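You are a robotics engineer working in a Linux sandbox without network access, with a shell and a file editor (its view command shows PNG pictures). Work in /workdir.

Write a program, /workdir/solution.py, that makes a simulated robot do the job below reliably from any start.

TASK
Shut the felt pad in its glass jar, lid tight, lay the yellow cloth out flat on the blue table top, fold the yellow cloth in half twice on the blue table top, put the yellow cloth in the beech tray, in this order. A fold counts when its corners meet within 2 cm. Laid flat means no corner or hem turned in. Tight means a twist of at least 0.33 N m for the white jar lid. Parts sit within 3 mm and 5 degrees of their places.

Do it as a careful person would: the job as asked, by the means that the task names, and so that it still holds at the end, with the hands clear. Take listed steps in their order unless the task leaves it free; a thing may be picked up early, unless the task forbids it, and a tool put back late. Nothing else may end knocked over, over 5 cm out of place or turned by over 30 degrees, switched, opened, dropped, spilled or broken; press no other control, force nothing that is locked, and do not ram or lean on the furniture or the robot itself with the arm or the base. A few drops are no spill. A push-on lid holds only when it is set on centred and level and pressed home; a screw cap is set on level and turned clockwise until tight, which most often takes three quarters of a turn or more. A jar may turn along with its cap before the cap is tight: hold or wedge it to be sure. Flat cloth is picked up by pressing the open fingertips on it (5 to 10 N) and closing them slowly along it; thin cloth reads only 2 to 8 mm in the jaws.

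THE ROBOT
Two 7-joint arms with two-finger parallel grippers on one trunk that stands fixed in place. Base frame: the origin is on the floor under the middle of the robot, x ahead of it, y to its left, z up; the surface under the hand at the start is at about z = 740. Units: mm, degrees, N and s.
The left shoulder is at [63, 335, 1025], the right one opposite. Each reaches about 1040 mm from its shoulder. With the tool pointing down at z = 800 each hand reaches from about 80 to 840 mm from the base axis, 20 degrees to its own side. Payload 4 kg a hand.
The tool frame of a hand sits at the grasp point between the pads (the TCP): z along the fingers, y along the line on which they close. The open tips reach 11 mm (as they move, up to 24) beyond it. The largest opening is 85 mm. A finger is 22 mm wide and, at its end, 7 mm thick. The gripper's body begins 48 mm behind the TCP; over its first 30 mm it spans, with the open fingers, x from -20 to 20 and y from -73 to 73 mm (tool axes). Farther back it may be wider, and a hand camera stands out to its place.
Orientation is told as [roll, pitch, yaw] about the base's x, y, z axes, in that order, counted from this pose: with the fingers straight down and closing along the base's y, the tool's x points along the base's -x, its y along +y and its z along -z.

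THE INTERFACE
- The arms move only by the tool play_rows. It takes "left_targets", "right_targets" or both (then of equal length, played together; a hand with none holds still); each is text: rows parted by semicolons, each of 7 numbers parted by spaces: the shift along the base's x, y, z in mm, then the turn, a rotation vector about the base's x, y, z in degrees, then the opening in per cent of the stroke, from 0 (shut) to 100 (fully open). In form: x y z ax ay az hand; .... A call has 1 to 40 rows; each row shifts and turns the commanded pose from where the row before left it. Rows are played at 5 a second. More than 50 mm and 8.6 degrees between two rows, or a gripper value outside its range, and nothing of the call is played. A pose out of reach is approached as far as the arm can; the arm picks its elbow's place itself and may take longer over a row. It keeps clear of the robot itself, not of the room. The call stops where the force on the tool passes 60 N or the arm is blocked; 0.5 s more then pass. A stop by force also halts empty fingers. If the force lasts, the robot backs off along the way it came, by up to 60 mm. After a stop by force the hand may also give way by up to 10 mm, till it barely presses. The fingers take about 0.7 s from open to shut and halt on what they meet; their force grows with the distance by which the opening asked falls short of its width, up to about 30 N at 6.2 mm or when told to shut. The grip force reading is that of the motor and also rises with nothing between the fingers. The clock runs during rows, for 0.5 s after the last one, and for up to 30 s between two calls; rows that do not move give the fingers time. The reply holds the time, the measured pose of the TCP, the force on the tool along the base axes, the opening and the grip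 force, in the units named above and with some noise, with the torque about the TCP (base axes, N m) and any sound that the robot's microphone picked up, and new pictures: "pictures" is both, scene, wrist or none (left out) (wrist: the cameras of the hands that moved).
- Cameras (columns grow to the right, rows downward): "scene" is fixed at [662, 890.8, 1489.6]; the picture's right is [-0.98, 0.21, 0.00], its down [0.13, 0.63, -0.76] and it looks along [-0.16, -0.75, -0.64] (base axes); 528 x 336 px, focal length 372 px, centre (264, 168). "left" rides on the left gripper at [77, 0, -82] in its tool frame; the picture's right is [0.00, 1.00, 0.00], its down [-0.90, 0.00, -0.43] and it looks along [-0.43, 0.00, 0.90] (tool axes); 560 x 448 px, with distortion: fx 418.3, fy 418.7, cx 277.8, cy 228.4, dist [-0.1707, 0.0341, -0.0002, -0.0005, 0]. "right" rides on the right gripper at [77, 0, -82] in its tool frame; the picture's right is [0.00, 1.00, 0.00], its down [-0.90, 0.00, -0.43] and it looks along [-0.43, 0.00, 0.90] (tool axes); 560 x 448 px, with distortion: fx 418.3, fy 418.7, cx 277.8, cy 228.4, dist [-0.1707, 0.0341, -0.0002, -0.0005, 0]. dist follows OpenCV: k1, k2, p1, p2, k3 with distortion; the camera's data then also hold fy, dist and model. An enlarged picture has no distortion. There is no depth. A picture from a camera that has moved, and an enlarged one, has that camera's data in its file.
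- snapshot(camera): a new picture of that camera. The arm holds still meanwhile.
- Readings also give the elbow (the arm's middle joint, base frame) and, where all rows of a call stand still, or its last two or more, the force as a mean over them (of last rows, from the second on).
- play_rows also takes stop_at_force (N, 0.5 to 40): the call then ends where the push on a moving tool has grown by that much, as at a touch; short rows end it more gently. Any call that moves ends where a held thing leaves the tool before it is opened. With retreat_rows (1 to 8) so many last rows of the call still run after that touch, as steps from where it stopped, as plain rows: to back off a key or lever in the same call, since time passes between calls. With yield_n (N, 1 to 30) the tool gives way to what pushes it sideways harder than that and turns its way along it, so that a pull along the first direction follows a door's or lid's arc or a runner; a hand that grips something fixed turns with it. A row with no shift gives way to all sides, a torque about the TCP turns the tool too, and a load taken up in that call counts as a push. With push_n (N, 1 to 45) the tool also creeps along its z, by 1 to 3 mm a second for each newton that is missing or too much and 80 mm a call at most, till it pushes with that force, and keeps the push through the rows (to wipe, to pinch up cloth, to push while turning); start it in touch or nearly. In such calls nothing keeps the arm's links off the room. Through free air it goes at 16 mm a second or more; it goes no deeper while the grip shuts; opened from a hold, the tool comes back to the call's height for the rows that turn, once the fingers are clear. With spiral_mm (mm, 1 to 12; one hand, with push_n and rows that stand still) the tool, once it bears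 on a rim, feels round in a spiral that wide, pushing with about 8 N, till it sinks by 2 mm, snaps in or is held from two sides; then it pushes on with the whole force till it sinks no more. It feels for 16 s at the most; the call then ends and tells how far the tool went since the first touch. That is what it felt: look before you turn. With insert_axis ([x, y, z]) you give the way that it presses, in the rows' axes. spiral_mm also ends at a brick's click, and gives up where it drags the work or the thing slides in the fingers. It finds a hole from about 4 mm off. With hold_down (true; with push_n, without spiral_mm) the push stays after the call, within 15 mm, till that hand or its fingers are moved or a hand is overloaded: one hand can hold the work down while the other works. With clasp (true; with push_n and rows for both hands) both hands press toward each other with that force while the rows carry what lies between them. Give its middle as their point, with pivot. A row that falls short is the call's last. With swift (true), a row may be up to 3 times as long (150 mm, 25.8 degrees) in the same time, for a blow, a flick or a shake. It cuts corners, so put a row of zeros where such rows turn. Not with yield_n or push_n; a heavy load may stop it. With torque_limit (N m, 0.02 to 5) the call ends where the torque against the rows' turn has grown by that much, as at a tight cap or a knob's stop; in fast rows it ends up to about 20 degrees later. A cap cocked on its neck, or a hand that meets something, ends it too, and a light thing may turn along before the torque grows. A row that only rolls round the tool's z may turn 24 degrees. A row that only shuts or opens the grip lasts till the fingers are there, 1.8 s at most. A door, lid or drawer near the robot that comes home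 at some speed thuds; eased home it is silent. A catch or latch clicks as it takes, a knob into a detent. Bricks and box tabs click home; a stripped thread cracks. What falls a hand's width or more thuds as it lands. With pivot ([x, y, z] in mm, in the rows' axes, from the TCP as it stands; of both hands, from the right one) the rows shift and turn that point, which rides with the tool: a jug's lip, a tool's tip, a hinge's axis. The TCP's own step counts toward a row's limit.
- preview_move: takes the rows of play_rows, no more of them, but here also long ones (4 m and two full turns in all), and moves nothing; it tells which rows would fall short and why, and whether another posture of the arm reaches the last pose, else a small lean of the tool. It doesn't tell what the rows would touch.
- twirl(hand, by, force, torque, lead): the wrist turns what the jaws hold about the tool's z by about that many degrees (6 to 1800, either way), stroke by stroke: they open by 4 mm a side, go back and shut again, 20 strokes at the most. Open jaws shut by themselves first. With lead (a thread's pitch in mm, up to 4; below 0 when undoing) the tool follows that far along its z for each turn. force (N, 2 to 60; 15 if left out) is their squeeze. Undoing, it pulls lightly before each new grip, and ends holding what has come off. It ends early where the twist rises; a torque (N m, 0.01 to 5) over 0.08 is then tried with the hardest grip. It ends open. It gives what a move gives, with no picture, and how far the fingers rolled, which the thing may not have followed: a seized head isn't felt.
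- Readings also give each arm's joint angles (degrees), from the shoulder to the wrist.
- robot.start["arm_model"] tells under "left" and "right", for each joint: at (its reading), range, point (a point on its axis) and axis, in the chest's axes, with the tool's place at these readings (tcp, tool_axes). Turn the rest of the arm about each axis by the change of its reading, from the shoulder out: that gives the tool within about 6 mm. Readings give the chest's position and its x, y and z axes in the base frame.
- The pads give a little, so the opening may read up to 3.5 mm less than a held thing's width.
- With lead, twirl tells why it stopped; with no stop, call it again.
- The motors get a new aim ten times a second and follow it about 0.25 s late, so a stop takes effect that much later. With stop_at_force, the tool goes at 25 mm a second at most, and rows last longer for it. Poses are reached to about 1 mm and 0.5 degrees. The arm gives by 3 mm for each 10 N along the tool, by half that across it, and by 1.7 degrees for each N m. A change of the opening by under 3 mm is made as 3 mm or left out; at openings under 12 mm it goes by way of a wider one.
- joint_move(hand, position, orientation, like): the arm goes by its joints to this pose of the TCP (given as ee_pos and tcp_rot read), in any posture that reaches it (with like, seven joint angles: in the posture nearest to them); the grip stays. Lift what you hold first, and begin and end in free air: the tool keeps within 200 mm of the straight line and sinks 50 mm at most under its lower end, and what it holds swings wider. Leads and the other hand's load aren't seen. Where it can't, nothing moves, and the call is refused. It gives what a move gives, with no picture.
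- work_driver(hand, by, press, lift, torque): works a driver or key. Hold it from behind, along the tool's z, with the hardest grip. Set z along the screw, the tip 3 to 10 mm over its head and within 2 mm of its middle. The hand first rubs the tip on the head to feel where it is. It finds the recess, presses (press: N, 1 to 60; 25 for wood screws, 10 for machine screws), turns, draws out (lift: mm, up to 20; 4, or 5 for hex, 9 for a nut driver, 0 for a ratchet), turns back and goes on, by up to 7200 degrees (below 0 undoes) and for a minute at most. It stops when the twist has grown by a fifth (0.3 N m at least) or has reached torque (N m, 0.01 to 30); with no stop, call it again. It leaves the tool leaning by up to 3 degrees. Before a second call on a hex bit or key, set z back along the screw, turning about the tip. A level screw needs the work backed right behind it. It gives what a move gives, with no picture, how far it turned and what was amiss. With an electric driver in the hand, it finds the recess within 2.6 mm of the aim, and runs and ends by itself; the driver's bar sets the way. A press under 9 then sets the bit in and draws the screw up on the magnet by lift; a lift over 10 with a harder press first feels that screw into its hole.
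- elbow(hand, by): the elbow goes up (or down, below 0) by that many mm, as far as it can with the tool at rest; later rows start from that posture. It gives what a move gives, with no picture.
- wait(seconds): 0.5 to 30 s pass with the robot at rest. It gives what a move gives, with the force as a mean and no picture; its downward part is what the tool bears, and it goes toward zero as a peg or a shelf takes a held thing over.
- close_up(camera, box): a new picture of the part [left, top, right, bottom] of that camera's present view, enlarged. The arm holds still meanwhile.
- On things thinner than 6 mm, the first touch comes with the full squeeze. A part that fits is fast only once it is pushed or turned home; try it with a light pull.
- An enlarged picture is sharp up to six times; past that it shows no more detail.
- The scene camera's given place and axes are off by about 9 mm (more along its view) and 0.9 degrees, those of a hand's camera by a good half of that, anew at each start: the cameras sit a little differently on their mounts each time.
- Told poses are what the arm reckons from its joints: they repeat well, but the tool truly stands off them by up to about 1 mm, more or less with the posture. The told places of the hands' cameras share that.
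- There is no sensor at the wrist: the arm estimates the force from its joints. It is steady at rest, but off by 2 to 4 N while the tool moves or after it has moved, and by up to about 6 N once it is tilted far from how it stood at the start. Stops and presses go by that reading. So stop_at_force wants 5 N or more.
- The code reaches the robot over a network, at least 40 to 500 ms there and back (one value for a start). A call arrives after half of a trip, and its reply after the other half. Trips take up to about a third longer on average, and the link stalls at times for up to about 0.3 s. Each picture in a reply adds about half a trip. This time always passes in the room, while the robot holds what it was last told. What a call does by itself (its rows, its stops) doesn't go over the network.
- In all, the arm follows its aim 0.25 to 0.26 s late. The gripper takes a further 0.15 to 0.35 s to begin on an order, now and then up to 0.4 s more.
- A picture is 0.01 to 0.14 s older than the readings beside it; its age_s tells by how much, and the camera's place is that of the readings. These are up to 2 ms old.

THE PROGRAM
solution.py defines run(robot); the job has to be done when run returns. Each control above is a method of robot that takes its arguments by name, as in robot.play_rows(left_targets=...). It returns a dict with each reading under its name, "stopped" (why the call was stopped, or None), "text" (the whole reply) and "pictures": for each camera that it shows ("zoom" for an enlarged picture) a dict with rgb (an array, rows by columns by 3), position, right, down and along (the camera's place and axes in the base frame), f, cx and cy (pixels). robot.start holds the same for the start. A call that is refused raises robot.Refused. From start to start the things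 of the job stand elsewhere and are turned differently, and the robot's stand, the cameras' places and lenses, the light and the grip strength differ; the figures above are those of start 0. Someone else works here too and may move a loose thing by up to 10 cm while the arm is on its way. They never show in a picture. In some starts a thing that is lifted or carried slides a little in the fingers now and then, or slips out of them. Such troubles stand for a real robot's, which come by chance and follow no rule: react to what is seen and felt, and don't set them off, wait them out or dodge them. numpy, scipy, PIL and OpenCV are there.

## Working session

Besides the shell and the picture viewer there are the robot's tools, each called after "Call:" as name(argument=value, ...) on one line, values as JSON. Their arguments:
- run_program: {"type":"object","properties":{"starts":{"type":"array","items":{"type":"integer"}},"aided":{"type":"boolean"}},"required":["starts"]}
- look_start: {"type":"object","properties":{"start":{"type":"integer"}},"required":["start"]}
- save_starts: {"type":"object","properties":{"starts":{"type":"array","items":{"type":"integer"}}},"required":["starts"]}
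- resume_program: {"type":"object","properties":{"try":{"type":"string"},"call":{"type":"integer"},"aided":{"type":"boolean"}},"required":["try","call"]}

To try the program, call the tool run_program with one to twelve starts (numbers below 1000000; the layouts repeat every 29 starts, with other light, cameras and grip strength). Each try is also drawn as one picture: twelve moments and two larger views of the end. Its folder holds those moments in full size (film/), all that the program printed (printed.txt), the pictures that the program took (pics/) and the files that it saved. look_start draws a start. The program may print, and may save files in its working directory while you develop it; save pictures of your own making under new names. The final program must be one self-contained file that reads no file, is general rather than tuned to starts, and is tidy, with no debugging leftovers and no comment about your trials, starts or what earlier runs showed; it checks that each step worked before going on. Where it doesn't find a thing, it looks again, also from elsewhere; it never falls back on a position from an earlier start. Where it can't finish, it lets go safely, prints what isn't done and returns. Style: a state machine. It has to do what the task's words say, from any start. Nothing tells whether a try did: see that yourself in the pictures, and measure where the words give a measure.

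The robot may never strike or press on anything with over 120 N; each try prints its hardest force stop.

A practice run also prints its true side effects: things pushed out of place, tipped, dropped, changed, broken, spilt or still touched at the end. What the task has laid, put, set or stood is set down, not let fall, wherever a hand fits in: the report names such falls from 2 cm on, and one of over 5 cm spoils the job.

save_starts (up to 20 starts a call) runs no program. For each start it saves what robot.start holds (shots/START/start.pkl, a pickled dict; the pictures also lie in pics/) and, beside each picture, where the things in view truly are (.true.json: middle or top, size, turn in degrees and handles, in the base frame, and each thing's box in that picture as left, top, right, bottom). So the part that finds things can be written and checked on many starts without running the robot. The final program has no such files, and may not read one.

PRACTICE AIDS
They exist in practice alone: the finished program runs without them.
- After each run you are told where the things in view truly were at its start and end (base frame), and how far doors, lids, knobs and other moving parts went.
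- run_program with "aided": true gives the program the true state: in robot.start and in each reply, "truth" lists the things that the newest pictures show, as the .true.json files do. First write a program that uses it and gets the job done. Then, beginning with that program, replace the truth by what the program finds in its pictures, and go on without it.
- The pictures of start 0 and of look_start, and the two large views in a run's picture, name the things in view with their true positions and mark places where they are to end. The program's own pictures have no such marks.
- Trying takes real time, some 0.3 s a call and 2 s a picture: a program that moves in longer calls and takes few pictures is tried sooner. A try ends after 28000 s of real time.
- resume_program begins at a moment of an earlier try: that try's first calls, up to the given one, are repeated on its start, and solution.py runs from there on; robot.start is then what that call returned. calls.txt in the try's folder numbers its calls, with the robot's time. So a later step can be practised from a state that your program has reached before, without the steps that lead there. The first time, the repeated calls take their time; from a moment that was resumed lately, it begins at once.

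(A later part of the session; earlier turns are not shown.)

```bash
cd /workdir && cat src/a_base.py
```

```text
"""Shut the pad in its jar, lay the cloth flat, fold it twice and put it in the tray."""
import heapq
import itertools
from dataclasses import dataclass, field, replace
from functools import cached_property, lru_cache, partial

import cv2
import numpy as np
from scipy import ndimage
from scipy.optimize import least_squares
from scipy.spatial.distance import cdist
from scipy.spatial.transform import Rotation

SIDES = ("left", "right")
OTHER = {"left": "right", "right": "left"}
SHOULDER = {"left": np.array([63.0, 335.0, 1025.0]), "right": np.array([63.0, -335.0, 1025.0])}
UPPER_ARM, FOREARM, WRIST = 420.8, 314.3, 309.5
STROKE = 85.0
TOP = 740.0
TRAVEL = TOP + 150.0
CAMERA = np.array([77.0, 0.0, -82.0])
UP = np.array([0.0, 0.0, 1.0])
DOWN = [0.0, 0.0, -1.0]
BLUE_TINTS = np.array([-0.28, -0.38])
TRAY_RIM, TRAY_FLOOR, TRAY_HALF = TOP + 35.0, TOP + 6.0, np.array([130.0, 125.0])
TOP_HALF = np.array([500.0, 232.0])
CLOTH = np.array([376.0, 347.0])

# Balls (x, y, z, radius) in the tool frame that enclose a hand and its camera.
HAND = np.array([[0, 0, 8, 16], [0, 45, -55, 28], [0, -45, -55, 28], [0, 0, -125, 42], [-38, 0, -105, 24],
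                 [80, 0, -100, 24], [55, 22, -155, 30], [55, -22, -155, 30], [0, 0, -220, 46],
                 [0, 0, -WRIST, 52]], float)
RADII = np.concatenate([HAND[:, 3], [76.0], np.full(9, 60.0)])  # with those round the shoulder and the links
STAND = np.array([165.0, 470.0, 890.0])  # the front, the ends and the top of the plate that the arms stand on
POST = 45.0  # the room to be left round the robot's middle


class Trouble(Exception):
    """A step did not work; the state machine decides how to go on."""


# ---------------------------------------------------------------- geometry

def norm(v):
    return float(np.linalg.norm(v))


def unit(v):
    return np.asarray(v, float) / max(norm(v), 1e-9)


def wrap(angle):
    return (angle + 180.0) % 360.0 - 180.0


def bearing(v):
    return float(np.degrees(np.arctan2(v[1], v[0])))


def ray(angle):
    return np.array([np.cos(np.radians(angle)), np.sin(np.radians(angle))])


def left_of(v):
    return np.array([-v[1], v[0]])


def turned(v, angle):
    c, s = ray(angle)
    return c * np.asarray(v) + s * left_of(v)


def at(xy, z):
    return np.array([xy[0], xy[1], z], float)


def tip_length(gap):
    """How far the fingertips stand beyond the TCP at this opening."""
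    return float(np.interp(gap, [0, 25, 40, 58, 72, 85], [24, 23.4, 22, 19, 15.5, 11]))


def leaning(lean):
    return cv2.Rodrigues(np.radians([lean[1], -lean[0], 0.0]))[0]


@lru_cache(maxsize=50000)
def tool_axes(heading, *lean):
    c, s = ray(heading)
    return leaning(lean) @ np.array([[c, s, 0.0], [s, -c, 0.0], [0.0, 0.0, -1.0]])


@dataclass
class Pose:
    """TCP place, bearing of the camera side, the way (degrees) that the fingers lean from straight down,
    and how much the pose is disliked where there is a choice."""
    p: np.ndarray
    heading: float
    lean: np.ndarray = (0.0, 0.0)
    cost: float = 0.0

    def __post_init__(self):
        self.p, self.lean = np.array(self.p, float), np.array(self.lean, float)

    @property
    def axes(self):
        return tool_axes(float(self.heading), *self.lean.tolist())

    @staticmethod
    def of(p, axes):
        z = axes[:, 2]
        lean = np.degrees(np.arctan2(norm(z[:2]), -z[2])) * unit(z[:2])
        return Pose(p, bearing((leaning(lean).T @ axes)[:, 0]), lean)

    def shifted(self, d):
        return replace(self, p=self.p + d)

    def raised(self, dz):
        return self.shifted(UP * dz)

    def carrying(self, local):
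        """The pose that puts this point of the tool, and not the TCP, at the place."""
        return self.shifted(-self.axes @ local)


def read_pose(reply, side):
    turn = Rotation.from_euler("xyz", reply[side + "_tcp_rot"], degrees=True).as_matrix()
    return Pose.of(reply[side + "_ee_pos"], turn @ np.diag([-1.0, 1.0, -1.0]))


def azimuth(side, p):
    return bearing(np.asarray(p)[:2] - SHOULDER[side][:2])


def spin(side, pose):
    return wrap(pose.heading - azimuth(side, pose.p))


def turn_about(a, b, axis):
    return np.degrees(np.arctan2((np.cross(a, b) * axis).sum(-1), (a * b).sum(-1)))


def units(vectors):
    return vectors / np.maximum(np.linalg.norm(vectors, axis=-1, keepdims=True), 1e-9)


def postures(side, poses):
    """For each pose, with the elbow up: whether the arm reaches it, its joint angles, and balls that enclose it."""
    p, axes = np.array([pose.p for pose in poses]), np.array([pose.axes for pose in poses])
    span = p - WRIST * axes[:, :, 2] - SHOULDER[side]
    d = np.linalg.norm(span, axis=1, keepdims=True)
    along = np.clip((UPPER_ARM ** 2 - FOREARM ** 2 + d * d) / (2 * d), 0.0, UPPER_ARM)
    upper = span / d * along + units(UP - span * span[:, 2:] / d ** 2) * np.sqrt(UPPER_ARM ** 2 - along ** 2)
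    fore = units(span - upper)
    hinge = units(np.cross(UP, span))
    bend = units(np.cross(fore, axes[:, :, 2]))
    bend[(bend * hinge).sum(1) < -0.3] *= -1.0
    mirror = 1.0 if side == "left" else -1.0
    joints = np.column_stack([
        -mirror * np.degrees(np.arctan2(span[:, 1], span[:, 0])), turn_about(UP, upper, hinge), np.zeros(len(p)),
        turn_about(upper, fore, hinge), mirror * turn_about(hinge, bend, fore), turn_about(fore, axes[:, :, 2], bend),
        mirror * turn_about(-bend, axes[:, :, 1], axes[:, :, 2])])
    reached = (d[:, 0] > 255.0) & (d[:, 0] < 722.0) & (np.abs(joints[:, [0, 5, 6]]) < [125.0, 110.0, 160.0]).all(1)
    links = [SHOULDER[side] + upper * part for part in (0.0, 0.2, 0.4, 0.6, 0.8, 1.0)]
    links += [SHOULDER[side] + upper + (span - upper) * part for part in (0.2, 0.4, 0.6, 0.8)]
    centres = np.concatenate([p[:, None] + np.einsum("nij,kj->nki", axes, HAND[:, :3]), np.stack(links, 1)], 1)
    return reached, joints, centres


def arm_gaps(left, right, tips=True):
    """The gap between the two arms, for each pairing of their sets of balls; with or without the fingertips."""
    apart = cdist(left.reshape(-1, 3), right.reshape(-1, 3)).reshape(len(left), len(RADII), len(right), len(RADII))
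    skip = 0 if tips else 1
    return (apart - RADII[:, None, None] - RADII)[:, skip:, :, skip:].min(axis=(1, 3))


@dataclass
class Patch:
    """A level rectangle with the axes u and v."""
    centre: np.ndarray
    u: np.ndarray
    half: np.ndarray

    @property
    def v(self):
        return left_of(self.u)

    def point(self, u, v):
        return self.centre + u * self.u + v * self.v

    @property
    def corners(self):
        return np.array([self.point(*self.half * signs) for signs in ((-1, -1), (1, -1), (1, 1), (-1, 1))])

    def local(self, xy):
        return (np.asarray(xy, float)[..., :2] - self.centre) @ np.array([self.u, self.v]).T

    def margin(self, xy):
        """How far inside of the edges the outermost of these points lies."""
        return float((self.half - np.abs(self.local(xy))).min())

    def grid(self, step, border=0.0):
        """Places all over it, in columns along u and rows along v."""
        u, v = np.meshgrid(*(np.arange(-size, size + 1e-6, step) for size in self.half + border))
        return self.centre + u[..., None] * self.u + v[..., None] * self.v

    @staticmethod
    def around(points):
        """The smallest one round the points, with u along its longer side."""
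        centre, size, angle = cv2.minAreaRect(np.asarray(points, np.float32))
        return Patch(np.array(centre), ray(angle + 90.0 * (size[0] < size[1])), np.array([max(size), min(size)]) / 2)


@dataclass
class Table(Patch):
    """The blue top: u runs along it to the right, v away from the robot, where a wall stands behind it.
    What the hands have to keep off is given as upright cylinders: x, y, top, radius."""
    things: np.ndarray = field(default_factory=lambda: np.zeros((0, 4)))

    @staticmethod
    def around(points):
        top = Patch.around(points)
        return Table(top.centre, top.u if top.v @ top.centre > 0 else -top.u, top.half)

    def room(self, centres, radii):
        """For each set of balls, its distance from the nearest of the things."""
        if not len(self.things):
            return np.full(len(centres), np.inf)
        beside = cdist(centres.reshape(-1, 3)[:, :2], self.things[:, :2]).reshape(*centres.shape[:2], -1) - self.things[:, 3]
        above = centres[:, :, 2:] - self.things[:, 2]
        return (np.hypot(np.maximum(beside, 0.0), np.maximum(above, 0.0)) - radii[:, None]).min(axis=(1, 2))

    def possible(self, side, poses, gap=0.0):
        """Those of the poses that the arm reaches without touching anything, the cheapest first, and the balls for each."""
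        if not poses:
            return [], []
        reached, joints, balls = postures(side, poses)
        off_wall = (self.local(balls)[:, :, 1] + RADII).max(1) < self.half[1] + 6.0
        off_top = (balls[:, 1:, 2] - RADII[1:]).min(1) > TOP + 2.0
        off_stand = ((np.dstack([balls[:, :, 0], np.abs(balls[:, :, 1]), balls[:, :, 2]]) - STAND).max(2) > RADII).all(1)
        off_post = (np.linalg.norm(balls[:, :, :2], axis=2) > RADII + POST).all(1)
        kept = np.flatnonzero(reached & off_wall & off_top & off_stand & off_post)
        if not len(kept):
            return [], []
        fingers = np.array([[0.0, k * (gap / 2 + out), tip_length(gap) - back] for k in (-1, 1) for out, back in ((2, 9), (10, 36))])
        centres = np.array([poses[i].p + fingers @ poses[i].axes.T for i in kept])
        room = self.room(np.concatenate([centres, balls[kept, 1:len(HAND)]], 1),
                         np.concatenate([[10.0, 15.0, 10.0, 15.0], HAND[1:, 3]]))
        costs = np.maximum(0.0, 20.0 - room) + np.maximum(0.0, 38.0 - joints[kept, 3])
        found = [(replace(poses[i], cost=poses[i].cost + cost), i) for i, cost, free in zip(kept, costs, room) if free > 1.0]
        found.sort(key=lambda item: item[0].cost)
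        return [pose for pose, _ in found], balls[[i for _, i in found]]

    def rest(self, side):
        """Where an arm waits, out to its own side."""
        out = 1.0 if side == "left" else -1.0
        way = out * (25.0 + 1.3 * max(0.0, out * bearing(self.v)))
        return Pose(at(SHOULDER[side][:2] + 390.0 * ray(way), 1060.0), way)

    def first(self, side, poses, gap=0.0):
        """The cheapest possible one of the poses, with the other arm at rest; or None."""
        poses, balls = self.possible(side, list(poses), gap)
        resting = postures(OTHER[side], [self.rest(OTHER[side])])[2]
        return next((pose for pose, arm in zip(poses, balls) if arm_gaps(arm[None], resting)[0, 0] > 20.0), None)

    def clear(self, side, pose):
        """The pose taken up and back to where the hand can travel and turn."""
        back = max(0.0, self.local(pose.p)[1] - self.half[1] + 150.0)
        pose = pose.shifted(at(-back * self.v, max(0.0, TRAVEL - pose.p[2])))
        span = pose.p - WRIST * pose.axes[:, 2] - SHOULDER[side]
        return pose.shifted(at(-unit(span[:2]) * 1.2 * max(0.0, norm(span) - 712.0), 0.0))

    def way(self, side, start, goal, gap=STROKE):
        """The steps from one pose to another by way of free air."""
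        return [Step(self.clear(side, start)), Step(self.clear(side, goal), gap), Step(goal)]

    def choose(self, offers, gap=0.0, apart=12.0):
        """Of the poses on offer for one or both hands, the cheapest possible that keep the arms apart; or None."""
        if len(offers) == 1:
            found = {side: self.first(side, poses, gap) for side, poses in offers.items()}
            return found if all(found.values()) else None
        found = {side: self.possible(side, poses, gap) for side, poses in offers.items()}
        if not all(poses for poses, _ in found.values()):
            return None
        (left, left_balls), (right, right_balls) = ((found[side][0][:24], found[side][1][:24]) for side in SIDES)
        gaps = arm_gaps(left_balls, right_balls)
        cost = np.add.outer([pose.cost for pose in left], [pose.cost for pose in right])
        cost = cost + 0.6 * np.clip(apart + 30.0 - gaps, 0.0, None) + 1e6 * (gaps < apart)
        i, j = np.unravel_index(cost.argmin(), cost.shape)
        return None if cost[i, j] >= 1e6 else {"left": left[i], "right": right[j]}


# ---------------------------------------------------------------- motion

@dataclass
class Step:
    """A straight stretch of a hand's way. No pose: stand still. No gap: keep the grip."""
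    pose: Pose = None
    gap: float = None
    speed: float = 230.0
    rows: int = 1
    ramp: bool = False


def rows_between(start, goal, swing, first_gap, last_gap, count):
    """Rows of shift, turn and opening (mm) from one pose to another, the heading changing by `swing`."""
    rows, axes = [], start.axes
    for part in np.arange(1, count + 1) / count:
        tool = Pose(goal.p, start.heading + swing * part, start.lean + (goal.lean - start.lean) * part).axes
        rows.append([*(goal.p - start.p) / count, *Rotation.from_matrix(tool @ axes.T).as_rotvec(degrees=True),
                     first_gap + (last_gap - first_gap) * part])
        axes = tool
    return rows


def targets(rows, part):
    """A part of each hand's rows as the robot takes them."""
    def text(row):
        return " ".join(f"{x:.3f}" for x in (*row[:6], np.clip(100.0 * row[6] / STROKE, 0.0, 100.0)))

    return {side + "_targets": "; ".join(map(text, rows[side][part])) for side in rows}


class Arms:
    """Plays ways of one or both hands as rows, and keeps the newest readings."""

    def __init__(self, robot):
        self.robot = robot
        self.reply = robot.start
        self.asked = {side: STROKE for side in SIDES}

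    def pose(self, side):
        return read_pose(self.reply, side)

    def gap(self, side):
        return self.reply[side + "_finger_gap"]

    def force(self, side):
        return np.array(self.reply[side + "_contact_force"], float)

    def call(self, control, **arguments):
        try:
            reply = getattr(self.robot, control)(**arguments)
        except self.robot.Refused as refusal:
            raise Trouble(f"{control} was refused: {refusal}")
        if "left_ee_pos" in reply:
            self.reply = reply
        return reply

    def play(self, ways, pictures="none", **options):
        """Plays lists of steps, side by side; returns why the robot stopped early, or None."""
        rows = self._rows(ways)
        self.asked.update({side: rows[side][-1][-1] for side in ways})
        total = len(next(iter(rows.values())))
        for first in range(0, total, 40):
            reply = self.call("play_rows", pictures=pictures if first + 40 >= total else "none",
                              **targets(rows, slice(first, first + 40)), **options)
            if reply["stopped"]:
                return reply["stopped"]
        return None

    def can_play(self, ways):
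        """Asks the robot whether its arms could go these ways from where they stand."""
        try:
            return "fall short" not in self.call("preview_move", **targets(self._rows(ways, coarse=True), slice(40)))["text"]
        except Trouble:
            return False

    def _rows(self, ways, coarse=False):
        now = {side: (self.pose(side), self._spin(side), self.asked[side]) for side in ways}
        rows = {side: [] for side in ways}
        for steps in itertools.zip_longest(*ways.values(), fillvalue=Step()):
            stretches, count = {}, 1
            for side, step in zip(ways, steps):
                start, start_spin, gap = now[side]
                goal = step.pose or start
                now[side] = (goal, spin(side, goal) if step.pose else start_spin, gap if step.gap is None else step.gap)
                swing = wrap(azimuth(side, goal.p) - azimuth(side, start.p)) + now[side][1] - start_spin
                turn = np.hypot(swing, norm(goal.lean - start.lean))
                wanted = turn / 45.0 if coarse else max(step.rows, norm(goal.p - start.p) / (step.speed / 5), turn / 7.6)
                count = max(count, int(np.ceil(wanted - 1e-6)))
                stretches[side] = (start, goal, swing, gap if step.ramp else now[side][2], now[side][2])
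            for side in ways:
                rows[side] += rows_between(*stretches[side], count)
        return rows

    def _spin(self, side):
        """The hand's heading from its arm's azimuth, counted on the side that the last joint stands on."""
        pose = self.pose(side)
        joint = self.reply[side + "_joint angles"][6] * (-1.0 if side == "left" else 1.0)
        return joint + wrap(spin(side, pose) - joint)

    def go(self, ways, tolerance=6.0, **options):
        """Plays the ways through free air and makes sure that the hands got to their ends."""
        stopped = self.play(ways, **options)
        goals = {side: [step for step in way if step.pose][-1:] for side, way in ways.items()}
        goals = {side: way for side, way in goals.items() if way}
        if not stopped and self._miss(goals) > tolerance:
            stopped = self.play(goals, **options)
        if stopped or self._miss(goals) > tolerance:
            raise Trouble(stopped or "a hand fell short of its aim")

    def _miss(self, goals):
        misses = [max(norm(way[0].pose.p - self.pose(side).p),
                      np.degrees(Rotation.from_matrix(way[0].pose.axes @ self.pose(side).axes.T).magnitude()))
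                  for side, way in goals.items()]
        return max(misses, default=0.0)

    def swing(self, side, pose):
        """Goes to a pose in free air by the joints, ending with the elbow up."""
        angles = Rotation.from_matrix(pose.axes @ np.diag([-1.0, 1.0, -1.0])).as_euler("xyz", degrees=True)
        self.call("joint_move", hand=side, position=pose.p.round(1).tolist(), orientation=angles.round(2).tolist(),
                  like=postures(side, [pose])[1][0].round(1).tolist())
```

```bash
cd /workdir && cat src/h_job.py src/c_shape.py src/exp12.py src/dev.py
```

```text
# ---------------------------------------------------------------- the job

class Job:
    """The state machine. Each state does one step, checks it, and names the next state."""

    TRIES = {"begin": 3, "search": 8, "calibrate": 4, "stand_jar": 8, "free_things": 4, "pad": 8, "lid": 8, "tighten": 5,
             "park": 4, "flatten": 60, "second_fold": 8, "tug": 8, "stow": 6, "check": 8}

    def __init__(self, robot):
        self.cell = Cell(robot)
        self.cloth = ClothWork(self.cell)
        self.jar = None
        self.calibrated = []
        self.swept = False
        self.tries = dict.fromkeys(self.TRIES, 0)
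        self.to_do = ["the pad is not in the jar", "the lid is not tight", "the cloth has not lain flat",
                      "the cloth is not folded twice", "the cloth is not in the tray"]

    def run(self, state="begin"):
        while state and self.tries[state] < self.TRIES[state]:
            self.tries[state] += 1
            try:
                state = getattr(self, state)()
            except Trouble as trouble:
                print(f"{state}: {trouble}")
                self.make_safe()
                state = self.after_trouble(state)
        self.make_safe()
        print("Not done: " + "; ".join(self.to_do) if self.to_do else "The job is done.")

    def make_safe(self):
        try:
            self.cell.let_go()
        except Trouble as trouble:
            print(f"letting go: {trouble}")

    def after_trouble(self, state):
        if state in ("calibrate", "stand_jar", "free_things", "pad", "lid", "tighten", "park"):
            return "search"
        return state

    def done(self, text):
        if text in self.to_do:
            self.to_do.remove(text)

    def begin(self):
        self.cell.find_top()
        for side in sorted(SIDES, key=lambda side: -abs(self.cell.top.rest(side).heading)):
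            self.cell.arms.swing(side, self.cell.top.rest(side))
        self.cell.find_top()
        return "search"

    def search(self):
        cell = self.cell
        shut = SHUT_JAR in cell.places
        if not cell.search((SHUT_JAR,) if shut else (JAR, PAD, LID)):
            if not cell.tray or not cell.outline or not cell.places:
                raise Trouble("not all the things show")
            return "free_things"
        self.jar = self.jar or JarWork(cell)
        if shut:
            return "tighten" if "the lid is not tight" in self.to_do else "park"
        return "calibrate" if not self.calibrated else "stand_jar"

    def calibrate(self):
        side = OTHER[self.jar.hand] if self.calibrated else self.jar.hand
        self.cell.calibrate(side, known=bool(self.calibrated))
        self.calibrated.append(side)
        return "pad" if len(self.calibrated) == 2 else "stand_jar"

    def stand_jar(self):
        if not self.jar.stand_jar(JAR):
            return "free_things"
        return "pad" if len(self.calibrated) == 2 else "calibrate"

    def free_things(self):
        outline = self.cloth.look()
        self.cloth.shove(outline)
        return "search"

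    def pad(self):
        if not self.jar.pad_is_in():
            if not self.jar.fetch(PAD):
                return "free_things"
            self.jar.put_pad_in()
            return "pad"
        self.done("the pad is not in the jar")
        del self.cell.places[PAD]
        return "lid"

    def lid(self):
        if not self.jar.fetch(LID):
            return "free_things"
        self.jar.screw_lid_on()
        return "tighten"

    def tighten(self):
        if not self.jar.stand_jar(SHUT_JAR):
            return "free_things"
        if not self.jar.tighten(0.6 if self.tries["tighten"] < 3 else 0.48):
            return "tighten"
        self.done("the lid is not tight")
        return "park"

    def park(self):
        return "flatten" if self.jar.park() else "free_things"

    def flatten(self):
        outline = self.cloth.look()
        if is_flat(outline) and self.cell.top.margin(outline.points) > 0.0:
            self.done("the cloth has not lain flat")
            if self.cloth.fold(outline, (0, 1), None, bias=3.0):
                return "second_fold"
        elif dog_ears(outline) and not self.swept:
            self.swept = True
            self.cloth.sweep(dog_ears(outline), outline)
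            return "flatten"
        self.swept = False
        self.cloth.spread_out(outline)
        return "flatten"

    def second_fold(self):
        outline = self.cloth.look(TOP + 4.0)
        if fold_miss(outline, *self.cloth.size) > 40.0 or not self.cloth.fold(outline, (0,), self.cloth.crease, bias=5.0):
            return "flatten"
        return "tug"

    def tug(self):
        outline = self.cloth.look(TOP + 7.0)
        if fold_miss(outline, *self.cloth.size) > 40.0:
            return "flatten"
        self.cloth.tow(outline, tugs)
        return "stow"

    def stow(self):
        self.cell.look_at_tray()
        outline = self.cloth.look(TOP + 7.0)
        if fold_miss(outline, *self.cloth.size) > 40.0:
            return "flatten"
        return "check" if self.cloth.tow(outline, partial(tows, self.cell.top, self.cell.tray)) else "flatten"

    def check(self):
        outline = self.cloth.look(TRAY_FLOOR + 7.0)
        if self.cell.tray.margin(outline.points) < 2.0 or fold_miss(outline, *self.cloth.size) > 40.0:
            return "flatten"
        self.done("the cloth is not folded twice")
        self.done("the cloth is not in the tray")
        return None


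def run(robot):
    Job(robot).run()


def find_tray(view, table):
    """The tray by its rim, or None if it does not show whole."""
    xy = table.grid(2.0, 30.0)
    wood = ndimage.binary_fill_holes(view.sample(view.wooden, xy, TRAY_RIM) > 0.5)
    found = blobs(cv2.morphologyEx(wood.astype(np.uint8), cv2.MORPH_OPEN,
                                   cv2.getStructuringElement(cv2.MORPH_ELLIPSE, (31, 31))))
    tray = Patch.around(xy[found[0][:, 1], found[0][:, 0]]) if found else None
    return replace(tray, half=TRAY_HALF) if tray and np.abs(tray.half - TRAY_HALF).max() < 15.0 else None


@dataclass
class Corner:
    """A place on the cloth's outline to take it by: the way along the line to be held, the way into the cloth,
    and the best angle between the latter and the line on which the fingers close. The fingers stand `inset` along
    that line, the outer one `outer` into the cloth. An `exact` pinch can't be turned or shifted to fit."""
    point: np.ndarray
    along: np.ndarray
    inward: np.ndarray
    angle: float = 0.0
    inset: float = 9.0
    outer: float = 7.0
    exact: bool = False
    loose: bool = False
    roll: float = 0.0


@dataclass
class Outline:
    """The cloth's outline, anticlockwise at steps of 2 mm, and whether all of it showed."""
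    points: np.ndarray
    whole: bool = True

    @staticmethod
    def through(points, whole=True):
        points = np.vstack([points, points[:1]])
        lengths = np.concatenate([[0.0], np.cumsum(np.linalg.norm(np.diff(points, axis=0), axis=1))])
        marks = np.arange(0.0, lengths[-1], 2.0)
        return Outline(np.column_stack([np.interp(marks, lengths, points[:, k]) for k in (0, 1)]), whole)

    @staticmethod
    def find(view, table, level=TOP + 2.0):
        xy = table.grid(1.0, 60.0)
        yellow = ndimage.binary_closing(view.yellow, iterations=2)
        yellow &= ndimage.binary_dilation(ndimage.binary_erosion(yellow, iterations=2), iterations=5)
        found = blobs(view.sample(yellow, xy, level) > 0.5, least=2500)
        if not found:
            return None
        rows, columns = found[0][::-1, 1], found[0][::-1, 0]
        hidden = view.sample(ndimage.binary_dilation(view.hidden, iterations=3), xy[rows, columns][None], level)[0] > 0
        on_top = (np.abs(table.local(xy[rows, columns])) < table.half - 8.0).all(1)
        points = ndimage.gaussian_filter1d(xy[rows, columns], 1.2, axis=0, mode="wrap")
        return Outline.through(points, not (hidden & on_top).any())

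    @property
    def share(self):
        """The part of the cloth's full area that the outline encloses."""
        return cv2.contourArea(self.points.astype(np.float32)) / CLOTH.prod()

    @property
    def middle(self):
        moments = cv2.moments(self.points.astype(np.float32))
        return np.array([moments["m10"], moments["m01"]]) / moments["m00"]

    def depth(self, xy):
        """How far inside of the outline a place lies."""
        return cv2.pointPolygonTest(self.points.astype(np.float32), (float(xy[0]), float(xy[1])), True)

    def stretch(self, index, sense, start, end):
        """The points from start to end mm on from the index, forward (sense 1) or back (sense -1)."""
        return self.points[(index + sense * np.arange(int(start / 2), int(end / 2) + 1)) % len(self.points)]

    def way(self, index, sense, start=6.0, end=36.0):
        """The way that the outline takes from the index."""
        run = self.stretch(index, sense, start, end)
        return unit(run[len(run) // 2:].mean(0) - run[:len(run) // 2].mean(0))

    def angle(self, index):
        """The inner angle of the outline at the index."""
        return (bearing(self.way(index, -1)) - bearing(self.way(index, 1))) % 360.0

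    def tips(self):
        """The indices of the outline's outer corners."""
        before, after = self.points - np.roll(self.points, 7, 0), np.roll(self.points, -7, 0) - self.points
        turns = wrap(np.degrees(np.arctan2(after[:, 1], after[:, 0]) - np.arctan2(before[:, 1], before[:, 0])))
        return np.flatnonzero((turns > 26.0) & (turns == ndimage.maximum_filter1d(turns, 17, mode="wrap")))

    def straight(self, index, sense):
        """For how many mm the outline runs on from the index without a bend."""
        run = self.stretch(index, sense, 0.0, 410.0) - self.points[index]
        bows = np.abs(run @ left_of(units(run).T)) * (np.arange(len(run))[:, None] <= np.arange(len(run)))
        bent = bows.max(0) > 4.0 + 0.035 * np.linalg.norm(run, axis=1)
        return 2.0 * (np.argmax(bent) - 1 if bent.any() else len(run) - 1)

    def corner(self, first, second):
        """The corner that points out between two ways at right angles, by the stretches of outline next to it."""
        index = int((self.points @ (first + second)).argmax())
        near = self.stretch(index, 1, -40.0, 40.0)
        return first * np.percentile(near @ first, 88) + second * np.percentile(near @ second, 88)

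    def corners(self):
        """The four corners of a roughly square-cornered outline, anticlockwise, starting with a long side."""
        box = Patch.around(self.points)
        return np.array([self.corner(box.u * i, box.v * j) for i, j in ((-1, -1), (1, -1), (1, 1), (-1, 1))])


def sides_of(corners):
    return np.linalg.norm(np.roll(corners, -1, 0) - corners, axis=1)


def side_corners(corners, k):
    """The two corners of the side from the k-th corner of a rectangle to the next."""
    along = unit(corners[(k + 1) % 4] - corners[k])
    return [Corner(corners[k], along, left_of(along)), Corner(corners[(k + 1) % 4], -along, left_of(along))]

RNG = np.random.default_rng(START)
A_ = dict(glide=45.0, short=16.0, back=0.0, smooth=12.0, ahead=6.0)
VARS = [dict(name='o7p36', corner=dict(outer=7.0), lay=dict(A_, pitch=36.0)),
        dict(name='o14p36', corner=dict(outer=14.0), lay=dict(A_, pitch=36.0)),
        dict(name='o14p0', corner=dict(outer=14.0), lay=dict(A_, glide=55.0, short=10.0, back=6.0)),
        dict(name='o12a90', corner=dict(outer=12.0, angle=90.0, inset=12.0), lay=dict(A_, pitch=24.0))]
VARS[3]['corner'].update(outer=12.0, inset=13.0)
FOLD2 = [dict(graze=8.0, drags=(180.0, 140.0, 100.0)), dict(graze=0.1, drags=(90.0, 50.0))]
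VARIANT['fold2'] = FOLD2[START % 3 == 0]
T_FOLD, T_END = 800, 960
STOP = lambda name, clock: name == 'stow' or name == 'flatten' and (clock > T_END or MODE.get('folded'))
MODE = {}
def PEEKAT(c, tag):
    if tag not in MODE.get('tags', ()): return
    ims = [SPY.snapshot(camera=s)['pictures'][s]['rgb'][:, :, ::-1] for s in SIDES]
    cv2.imwrite(f'my_{SPY.n:03d}_{tag}_{MODE["name"]}.png', np.vstack(ims)); log('   now', tag, tcloth())
def kinds(O):
    q = np.array(SPY.truth['yellow cloth']['own_corners'], float); out = []; tips = O.tips()
    for p in q:
        dt = np.linalg.norm(O.points[tips] - p[:2], axis=1)
        out.append('ok' if dt.min() < 8 and abs(O.angle(tips[dt.argmin()]) - 90) < 25 else 'up' if p[2] >= 745 else 'under')
    return q, out
_choices = spreading_choices
def spreading_choices(outline, table, trail):
    q, kind = kinds(outline)
    for worth, corners, slack in _choices(outline, table, trail):
        good = sum(k == 'ok' and norm(p[:2] - c.point) < 15 for c in corners for p, k in zip(q, kind))
        yield worth + (1.5 * good if worth > 2.4 and outline.share > 0.75 else 0), corners, slack
def _flatten(job):
    c = job.cloth; O = c.look(); log('  KINDS', kinds(O)[1])
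    if SPY.clock > T_FOLD and O.share > 0.96:
        MODE.update(tags=(), name='f1')
        if c.fold(O, (0, 1), None, bias=3.0):
            MODE.update(tags=('hung', 'grazed', 'glide'), name='f2', folded=True); return 'second_fold'
    if dog_ears(O) and 'up' in kinds(O)[1] and not job.swept:
        job.swept = True; MODE.update(tags=()); c.sweep(dog_ears(O), O); return 'flatten'
    job.swept = False; c.shares = c.shares[-3:] if O.share < 0.85 else []
    V = VARS[RNG.integers(len(VARS))]
    if O.share <= 0.7: V = VARS[0]
    VARIANT.update(V); MODE.update(tags=('glide', 'landed', 'opened') if O.share > 0.8 else (), name=V['name'])
    c.spread_out(O)
    return 'flatten'
Job.flatten = _flatten; hook(Job, 'flatten', before=_state('flatten'))
hook(Job, 'tug', before=lambda job: MODE.update(tags=()))


# ================================================================ dev only
import os, time, json, pickle, sys, traceback
LOG = open('log.txt', 'w')
START = int(os.path.basename(os.getcwd()).split('start')[-1]) if 'start' in os.path.basename(os.getcwd()) else -1
np.set_printoptions(precision=1, suppress=True, linewidth=200)
def log(*a): print(*a, file=LOG, flush=True)
class Enough(BaseException): pass
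class Spy:
    def __init__(s, robot):
        s._r = robot; s.start = robot.start; s.Refused = robot.Refused; s.n = 0; s.truth = {}; s.t0 = time.time(); s.clock = 0
        s._see(robot.start)
    def _see(s, r):
        for x in r.get('truth') or []: s.truth[x['name']] = x
    def __getattr__(s, name):
        def f(**k):
            s.n += 1
            who = '<'.join([fr.name for fr in traceback.extract_stack()[::-1] if fr.name not in ('f', 'w', 'call', 'play', 'go', 'can_play', '<genexpr>', '<listcomp>', '<dictcomp>')][:2])
            opt = {a: b for a, b in k.items() if not a.endswith('_targets') and (a, b) != ('pictures', 'none') and a != 'insert_axis'}
            try: r = getattr(s._r, name)(**k)
            except s.Refused as e:
                log(f'[{s.n}] {name} {who} {opt} REFUSED {e}'); s.n -= 1; raise
            if name == 'preview_move':
                if 'fall short' in r['text']: log(f'[{s.n}] PREVIEW {who}', r['text'].replace('\n', ' | ').replace('hand would fall short', '').replace('; another posture of the arm reaches the last pose', '')[:230])
                return r
            s._see(r); s.clock = r.get('clock') or s.clock
            hands = [h for h in SIDES if h + '_targets' in k or k.get('hand') == h]
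            n = max([k[h + '_targets'].count(';') + 1 for h in SIDES if h + '_targets' in k], default=0)
            o = f"[{s.n}] {r.get('clock')}s {name if name != 'play_rows' else str(n) + 'r'} {who} {opt if opt and name != 'joint_move' else ''}"
            if 'left_ee_pos' in r:
                for h in hands:
                    P = read_pose(r, h)
                    o += f" |{h[0]} {P.p} h{P.heading:.0f} l{P.lean.round().astype(int)} F{np.array(r[h+'_contact_force'])} Mz{r[h+'_moment'][2]} gap {r[h+'_finger_gap']}/{r[h+'_grasp_force']:.0f}"
            extra = [l for l in r['text'].split('\n') if l.strip() and not l.startswith(('left_', 'right_', 'clock', 'chest', 'taken')) and 'joints allow' not in l]
            if extra and name not in ('snapshot', 'close_up'): o += '\n      ! ' + ' | '.join(extra)[:260]
            log(o)
            return r
        return f
SPY = None; REC = []; JOB = None
LIMIT = float(os.environ.get('LIMIT', 0)) or None
def tcloth():
    c = SPY.truth.get('yellow cloth')
    if not c: return None
    q = np.array(c['own_corners']); d = cdist(q, q)
    return f"open {c['lies_open']} top {c['top_z']} q {q.astype(int).tolist()} sides {[int(d[i, (i + 1) % 4]) for i in range(4)]} diag {int(d[0, 2])},{int(d[1, 3])}"
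def tthing(n):
    t = SPY.truth.get(n)
    return t and f"{n[-3:]} {t['centre']} yaw {t['yaw']} tilt {t['tilt']}"
NAMES = {'jar': 'glass jar', 'pad': 'felt pad', 'lid': 'white jar lid', 'shut jar': 'white jar lid'}
def hook(owner, name, after=None, before=None):
    f = owner[name] if isinstance(owner, dict) else getattr(owner, name)
    def w(*a, **k):
        if before: before(*a, **k)
        r = f(*a, **k)
        if after: after(r, *a, **k)
        return r
    if isinstance(owner, dict): owner[name] = w
    else: setattr(owner, name, w)
def rec(kind, **k):
    REC.append(dict(kind=kind, n=SPY.n, clock=SPY.clock, truth=dict(SPY.truth), **k)); pickle.dump(REC, open('rec.pkl', 'wb'))
def err(disc, xy):
    t = SPY.truth.get(NAMES[disc.name]); return t and (xy - np.array(t['centre'][:2]))
LAST = {}
def _view(r, cell, cam): LAST['view'] = dict(picture=r.picture, mount=cell.mounts[cam].copy(), cast=np.array(cell.casts[cam]), cam=cam)
def _look(o, cloth, *a):
    c = o.corners(); T = cloth.cell.top
    log(f'  LOOK share {o.share:.3f} whole {o.whole} flat {is_flat(o)} sides {sides_of(c).round()} miss {cloth.size and round(fold_miss(o, *cloth.size))} TRUE', tcloth())
    px = View(LAST['view']['picture'], LAST['view']['mount']).pixels(np.column_stack([o.points, np.full(len(o.points), TOP)]))
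    box = np.clip([*px.min(0) - 25, *px.max(0) + 25], 0, [560, 448, 560, 448]).astype(int).tolist()
    zoom = SPY.close_up(camera=LAST['view']['cam'], box=box)['pictures']['zoom']
    rec('look', zoom=zoom, points=o.points, view=LAST['view'], top=(T.centre, T.u, T.half), trail=cloth.trail, size=cloth.size, crease=cloth.crease, tray=(cloth.cell.tray.centre, cloth.cell.tray.u))
def _pinch(cloth, p):
    T = cloth.cell.top; fold = not next(iter(p.carry.holds.values())).gather
    log('  PLAN', f"fold {fold} span {p.carry.span:.0f}->{p.lay.span} cost {p.cost:.0f} turn {p.carry.turn:.0f} way {wrap(bearing(p.lane.way)-bearing(T.u)):.0f} edge {T.local(p.lane.edge).astype(int)}",
        ' '.join(f"{s[0]}{T.local(h.point).astype(int)} cl{wrap(bearing(h.closing)-bearing(T.u)):.0f} tilt{norm(h.lean):.0f}" for s, h in p.carry.holds.items()))
    rec('plan', holds={s: (h.point, h.closing) for s, h in p.carry.holds.items()}, edge=p.lane.edge, way=p.lane.way, fold=fold, span=p.lay.span, lay=(p.lay.glide, p.lay.back, p.lay.smooth), variant=VARIANT.get('name'), cost=p.cost, turn=p.carry.turn)
BASE = 0
def plain(x):
    import dataclasses
    if isinstance(x, Disc): return ('Disc', x.name)
    if dataclasses.is_dataclass(x): return ('DC', type(x).__name__, {f.name: plain(getattr(x, f.name)) for f in dataclasses.fields(x)})
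    if isinstance(x, dict): return {plain(k): plain(v) for k, v in x.items()}
    return x
def fancy(x):
    if isinstance(x, tuple) and len(x) and isinstance(x[0], str) and x[0] == 'Disc': return {d.name: d for d in SHOWN}[x[1]]
    if isinstance(x, tuple) and len(x) and isinstance(x[0], str) and x[0] == 'DC': return globals()[x[1]](**fancy(x[2]))
    if isinstance(x, dict): return {fancy(k): fancy(v) for k, v in x.items()}
    return x
STATES = {}
def save_state(job, name):
    import copy
    own = lambda o, skip: {k: v for k, v in vars(o).items() if k not in skip}
    STATES[SPY.n + BASE] = copy.deepcopy(plain(dict(state=name, cell=own(job.cell, ('arms',)), asked=job.cell.arms.asked, hand=job.jar and job.jar.hand,
                         cloth=own(job.cloth, ('cell', 'arms')), job=own(job, ('cell', 'cloth', 'jar')))))
    pickle.dump(STATES, open('states.pkl', 'wb'))
def load_state(robot, run, n):
    global BASE
    BASE = n; S = fancy(pickle.load(open(f'/workdir/runs/{run}/states.pkl', 'rb'))[n]); job = Job(robot)
    vars(job.cell).update(S['cell']); vars(job.cloth).update(S['cloth']); vars(job).update(S['job']); job.cell.arms.asked = S['asked']
    job.tries = dict.fromkeys(Job.TRIES, 0)
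    if S['hand']: job.jar = JarWork(job.cell); job.jar.hand = S['hand']
    return job, S['state']
def _state(name):
    def before(job):
        log(f'STATE {name} n={SPY.n + BASE} t={SPY.clock} real={time.time() - SPY.t0:.0f}')
        save_state(job, name)
        if STOP(name, SPY.clock): raise Enough()
    return before
STOP = lambda name, clock: clock > 660
for _n in Job.TRIES:
    if hasattr(Job, _n): hook(Job, _n, before=_state(_n))
hook(Cell, 'view', _view)
hook(Cell, 'search', lambda r, c, discs: log('  SEARCH', r, 'top', c.top.centre, f'{bearing(c.top.u):.1f}', c.top.half, 'tray', c.tray and (c.tray.centre, round(bearing(c.tray.u))), (SPY.truth.get('beech tray') or {}).get('centre'), (SPY.truth.get('beech tray') or {}).get('yaw'), {d.name: err(d, xy) for d, xy in c.places.items()}))
hook(globals(), 'find_disc', lambda r, v, d, t, near=None, within=130., least=1., tray=None: within < 30 and log(f'  DISC {d.name} within {within} score {r[1]:.2f} err', err(d, r[0])))
hook(Cell, 'spot', lambda r, c, d, *a: log(f'  SPOT {d.name} gone {r:.1f} err', err(d, c.places[d]), *[tthing(n) for n in ('glass jar', 'white jar lid') if d is SHUT_JAR]))
hook(Cell, 'calibrate', lambda r, c, side, known: log('  CAL', side, c.mounts[side][:3], np.array2string(c.mounts[side][3:], precision=2), 'err', err(JAR, c.places[JAR])))
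hook(ClothWork, 'look', _look)
hook(ClothWork, 'lay_down', before=_pinch)
hook(globals(), 'routes_to_tow', lambda r, T, o, cr, f: log('  STOW', len(r), r and (list(r[0][0]), len(r[0][1]), 'turn', round(wrap(bearing(r[0][2]) - bearing(cr))))))
hook(ClothWork, 'sweep', before=lambda c, cs, o: (log('  SWEEP', len(cs), [round(o.depth(x.point)) for x in cs]), rec('sweep', at=[x.point for x in cs])))
hook(ClothWork, 'stretch', lambda r, c, p: log(f'  STRETCH {p.carry.span:.0f} -> {p.carry.span * p.carry.spread:.0f}'))
def _follow(r, c, route, speed, pictures='none'):
    if PEEK and (c.size or not c.arms.asked): SPY.snapshot(camera='scene'); log('     now', tcloth())
PEEK = False
hook(ClothWork, 'follow', _follow)
_print = print
def print(*a, **k):
    _print(*a, **k)
    if 'file' not in k: _print('PRINT', *a, file=LOG, flush=True)
_run = run
def main(robot): _run(robot)
def run(robot):
    global SPY
    SPY = Spy(robot)
    try: main(SPY)
    except Enough: log('ENOUGH')
    except Exception: log(traceback.format_exc()); print('EXC')
    log('END', SPY.clock, f'real {time.time() - SPY.t0:.0f}')
```

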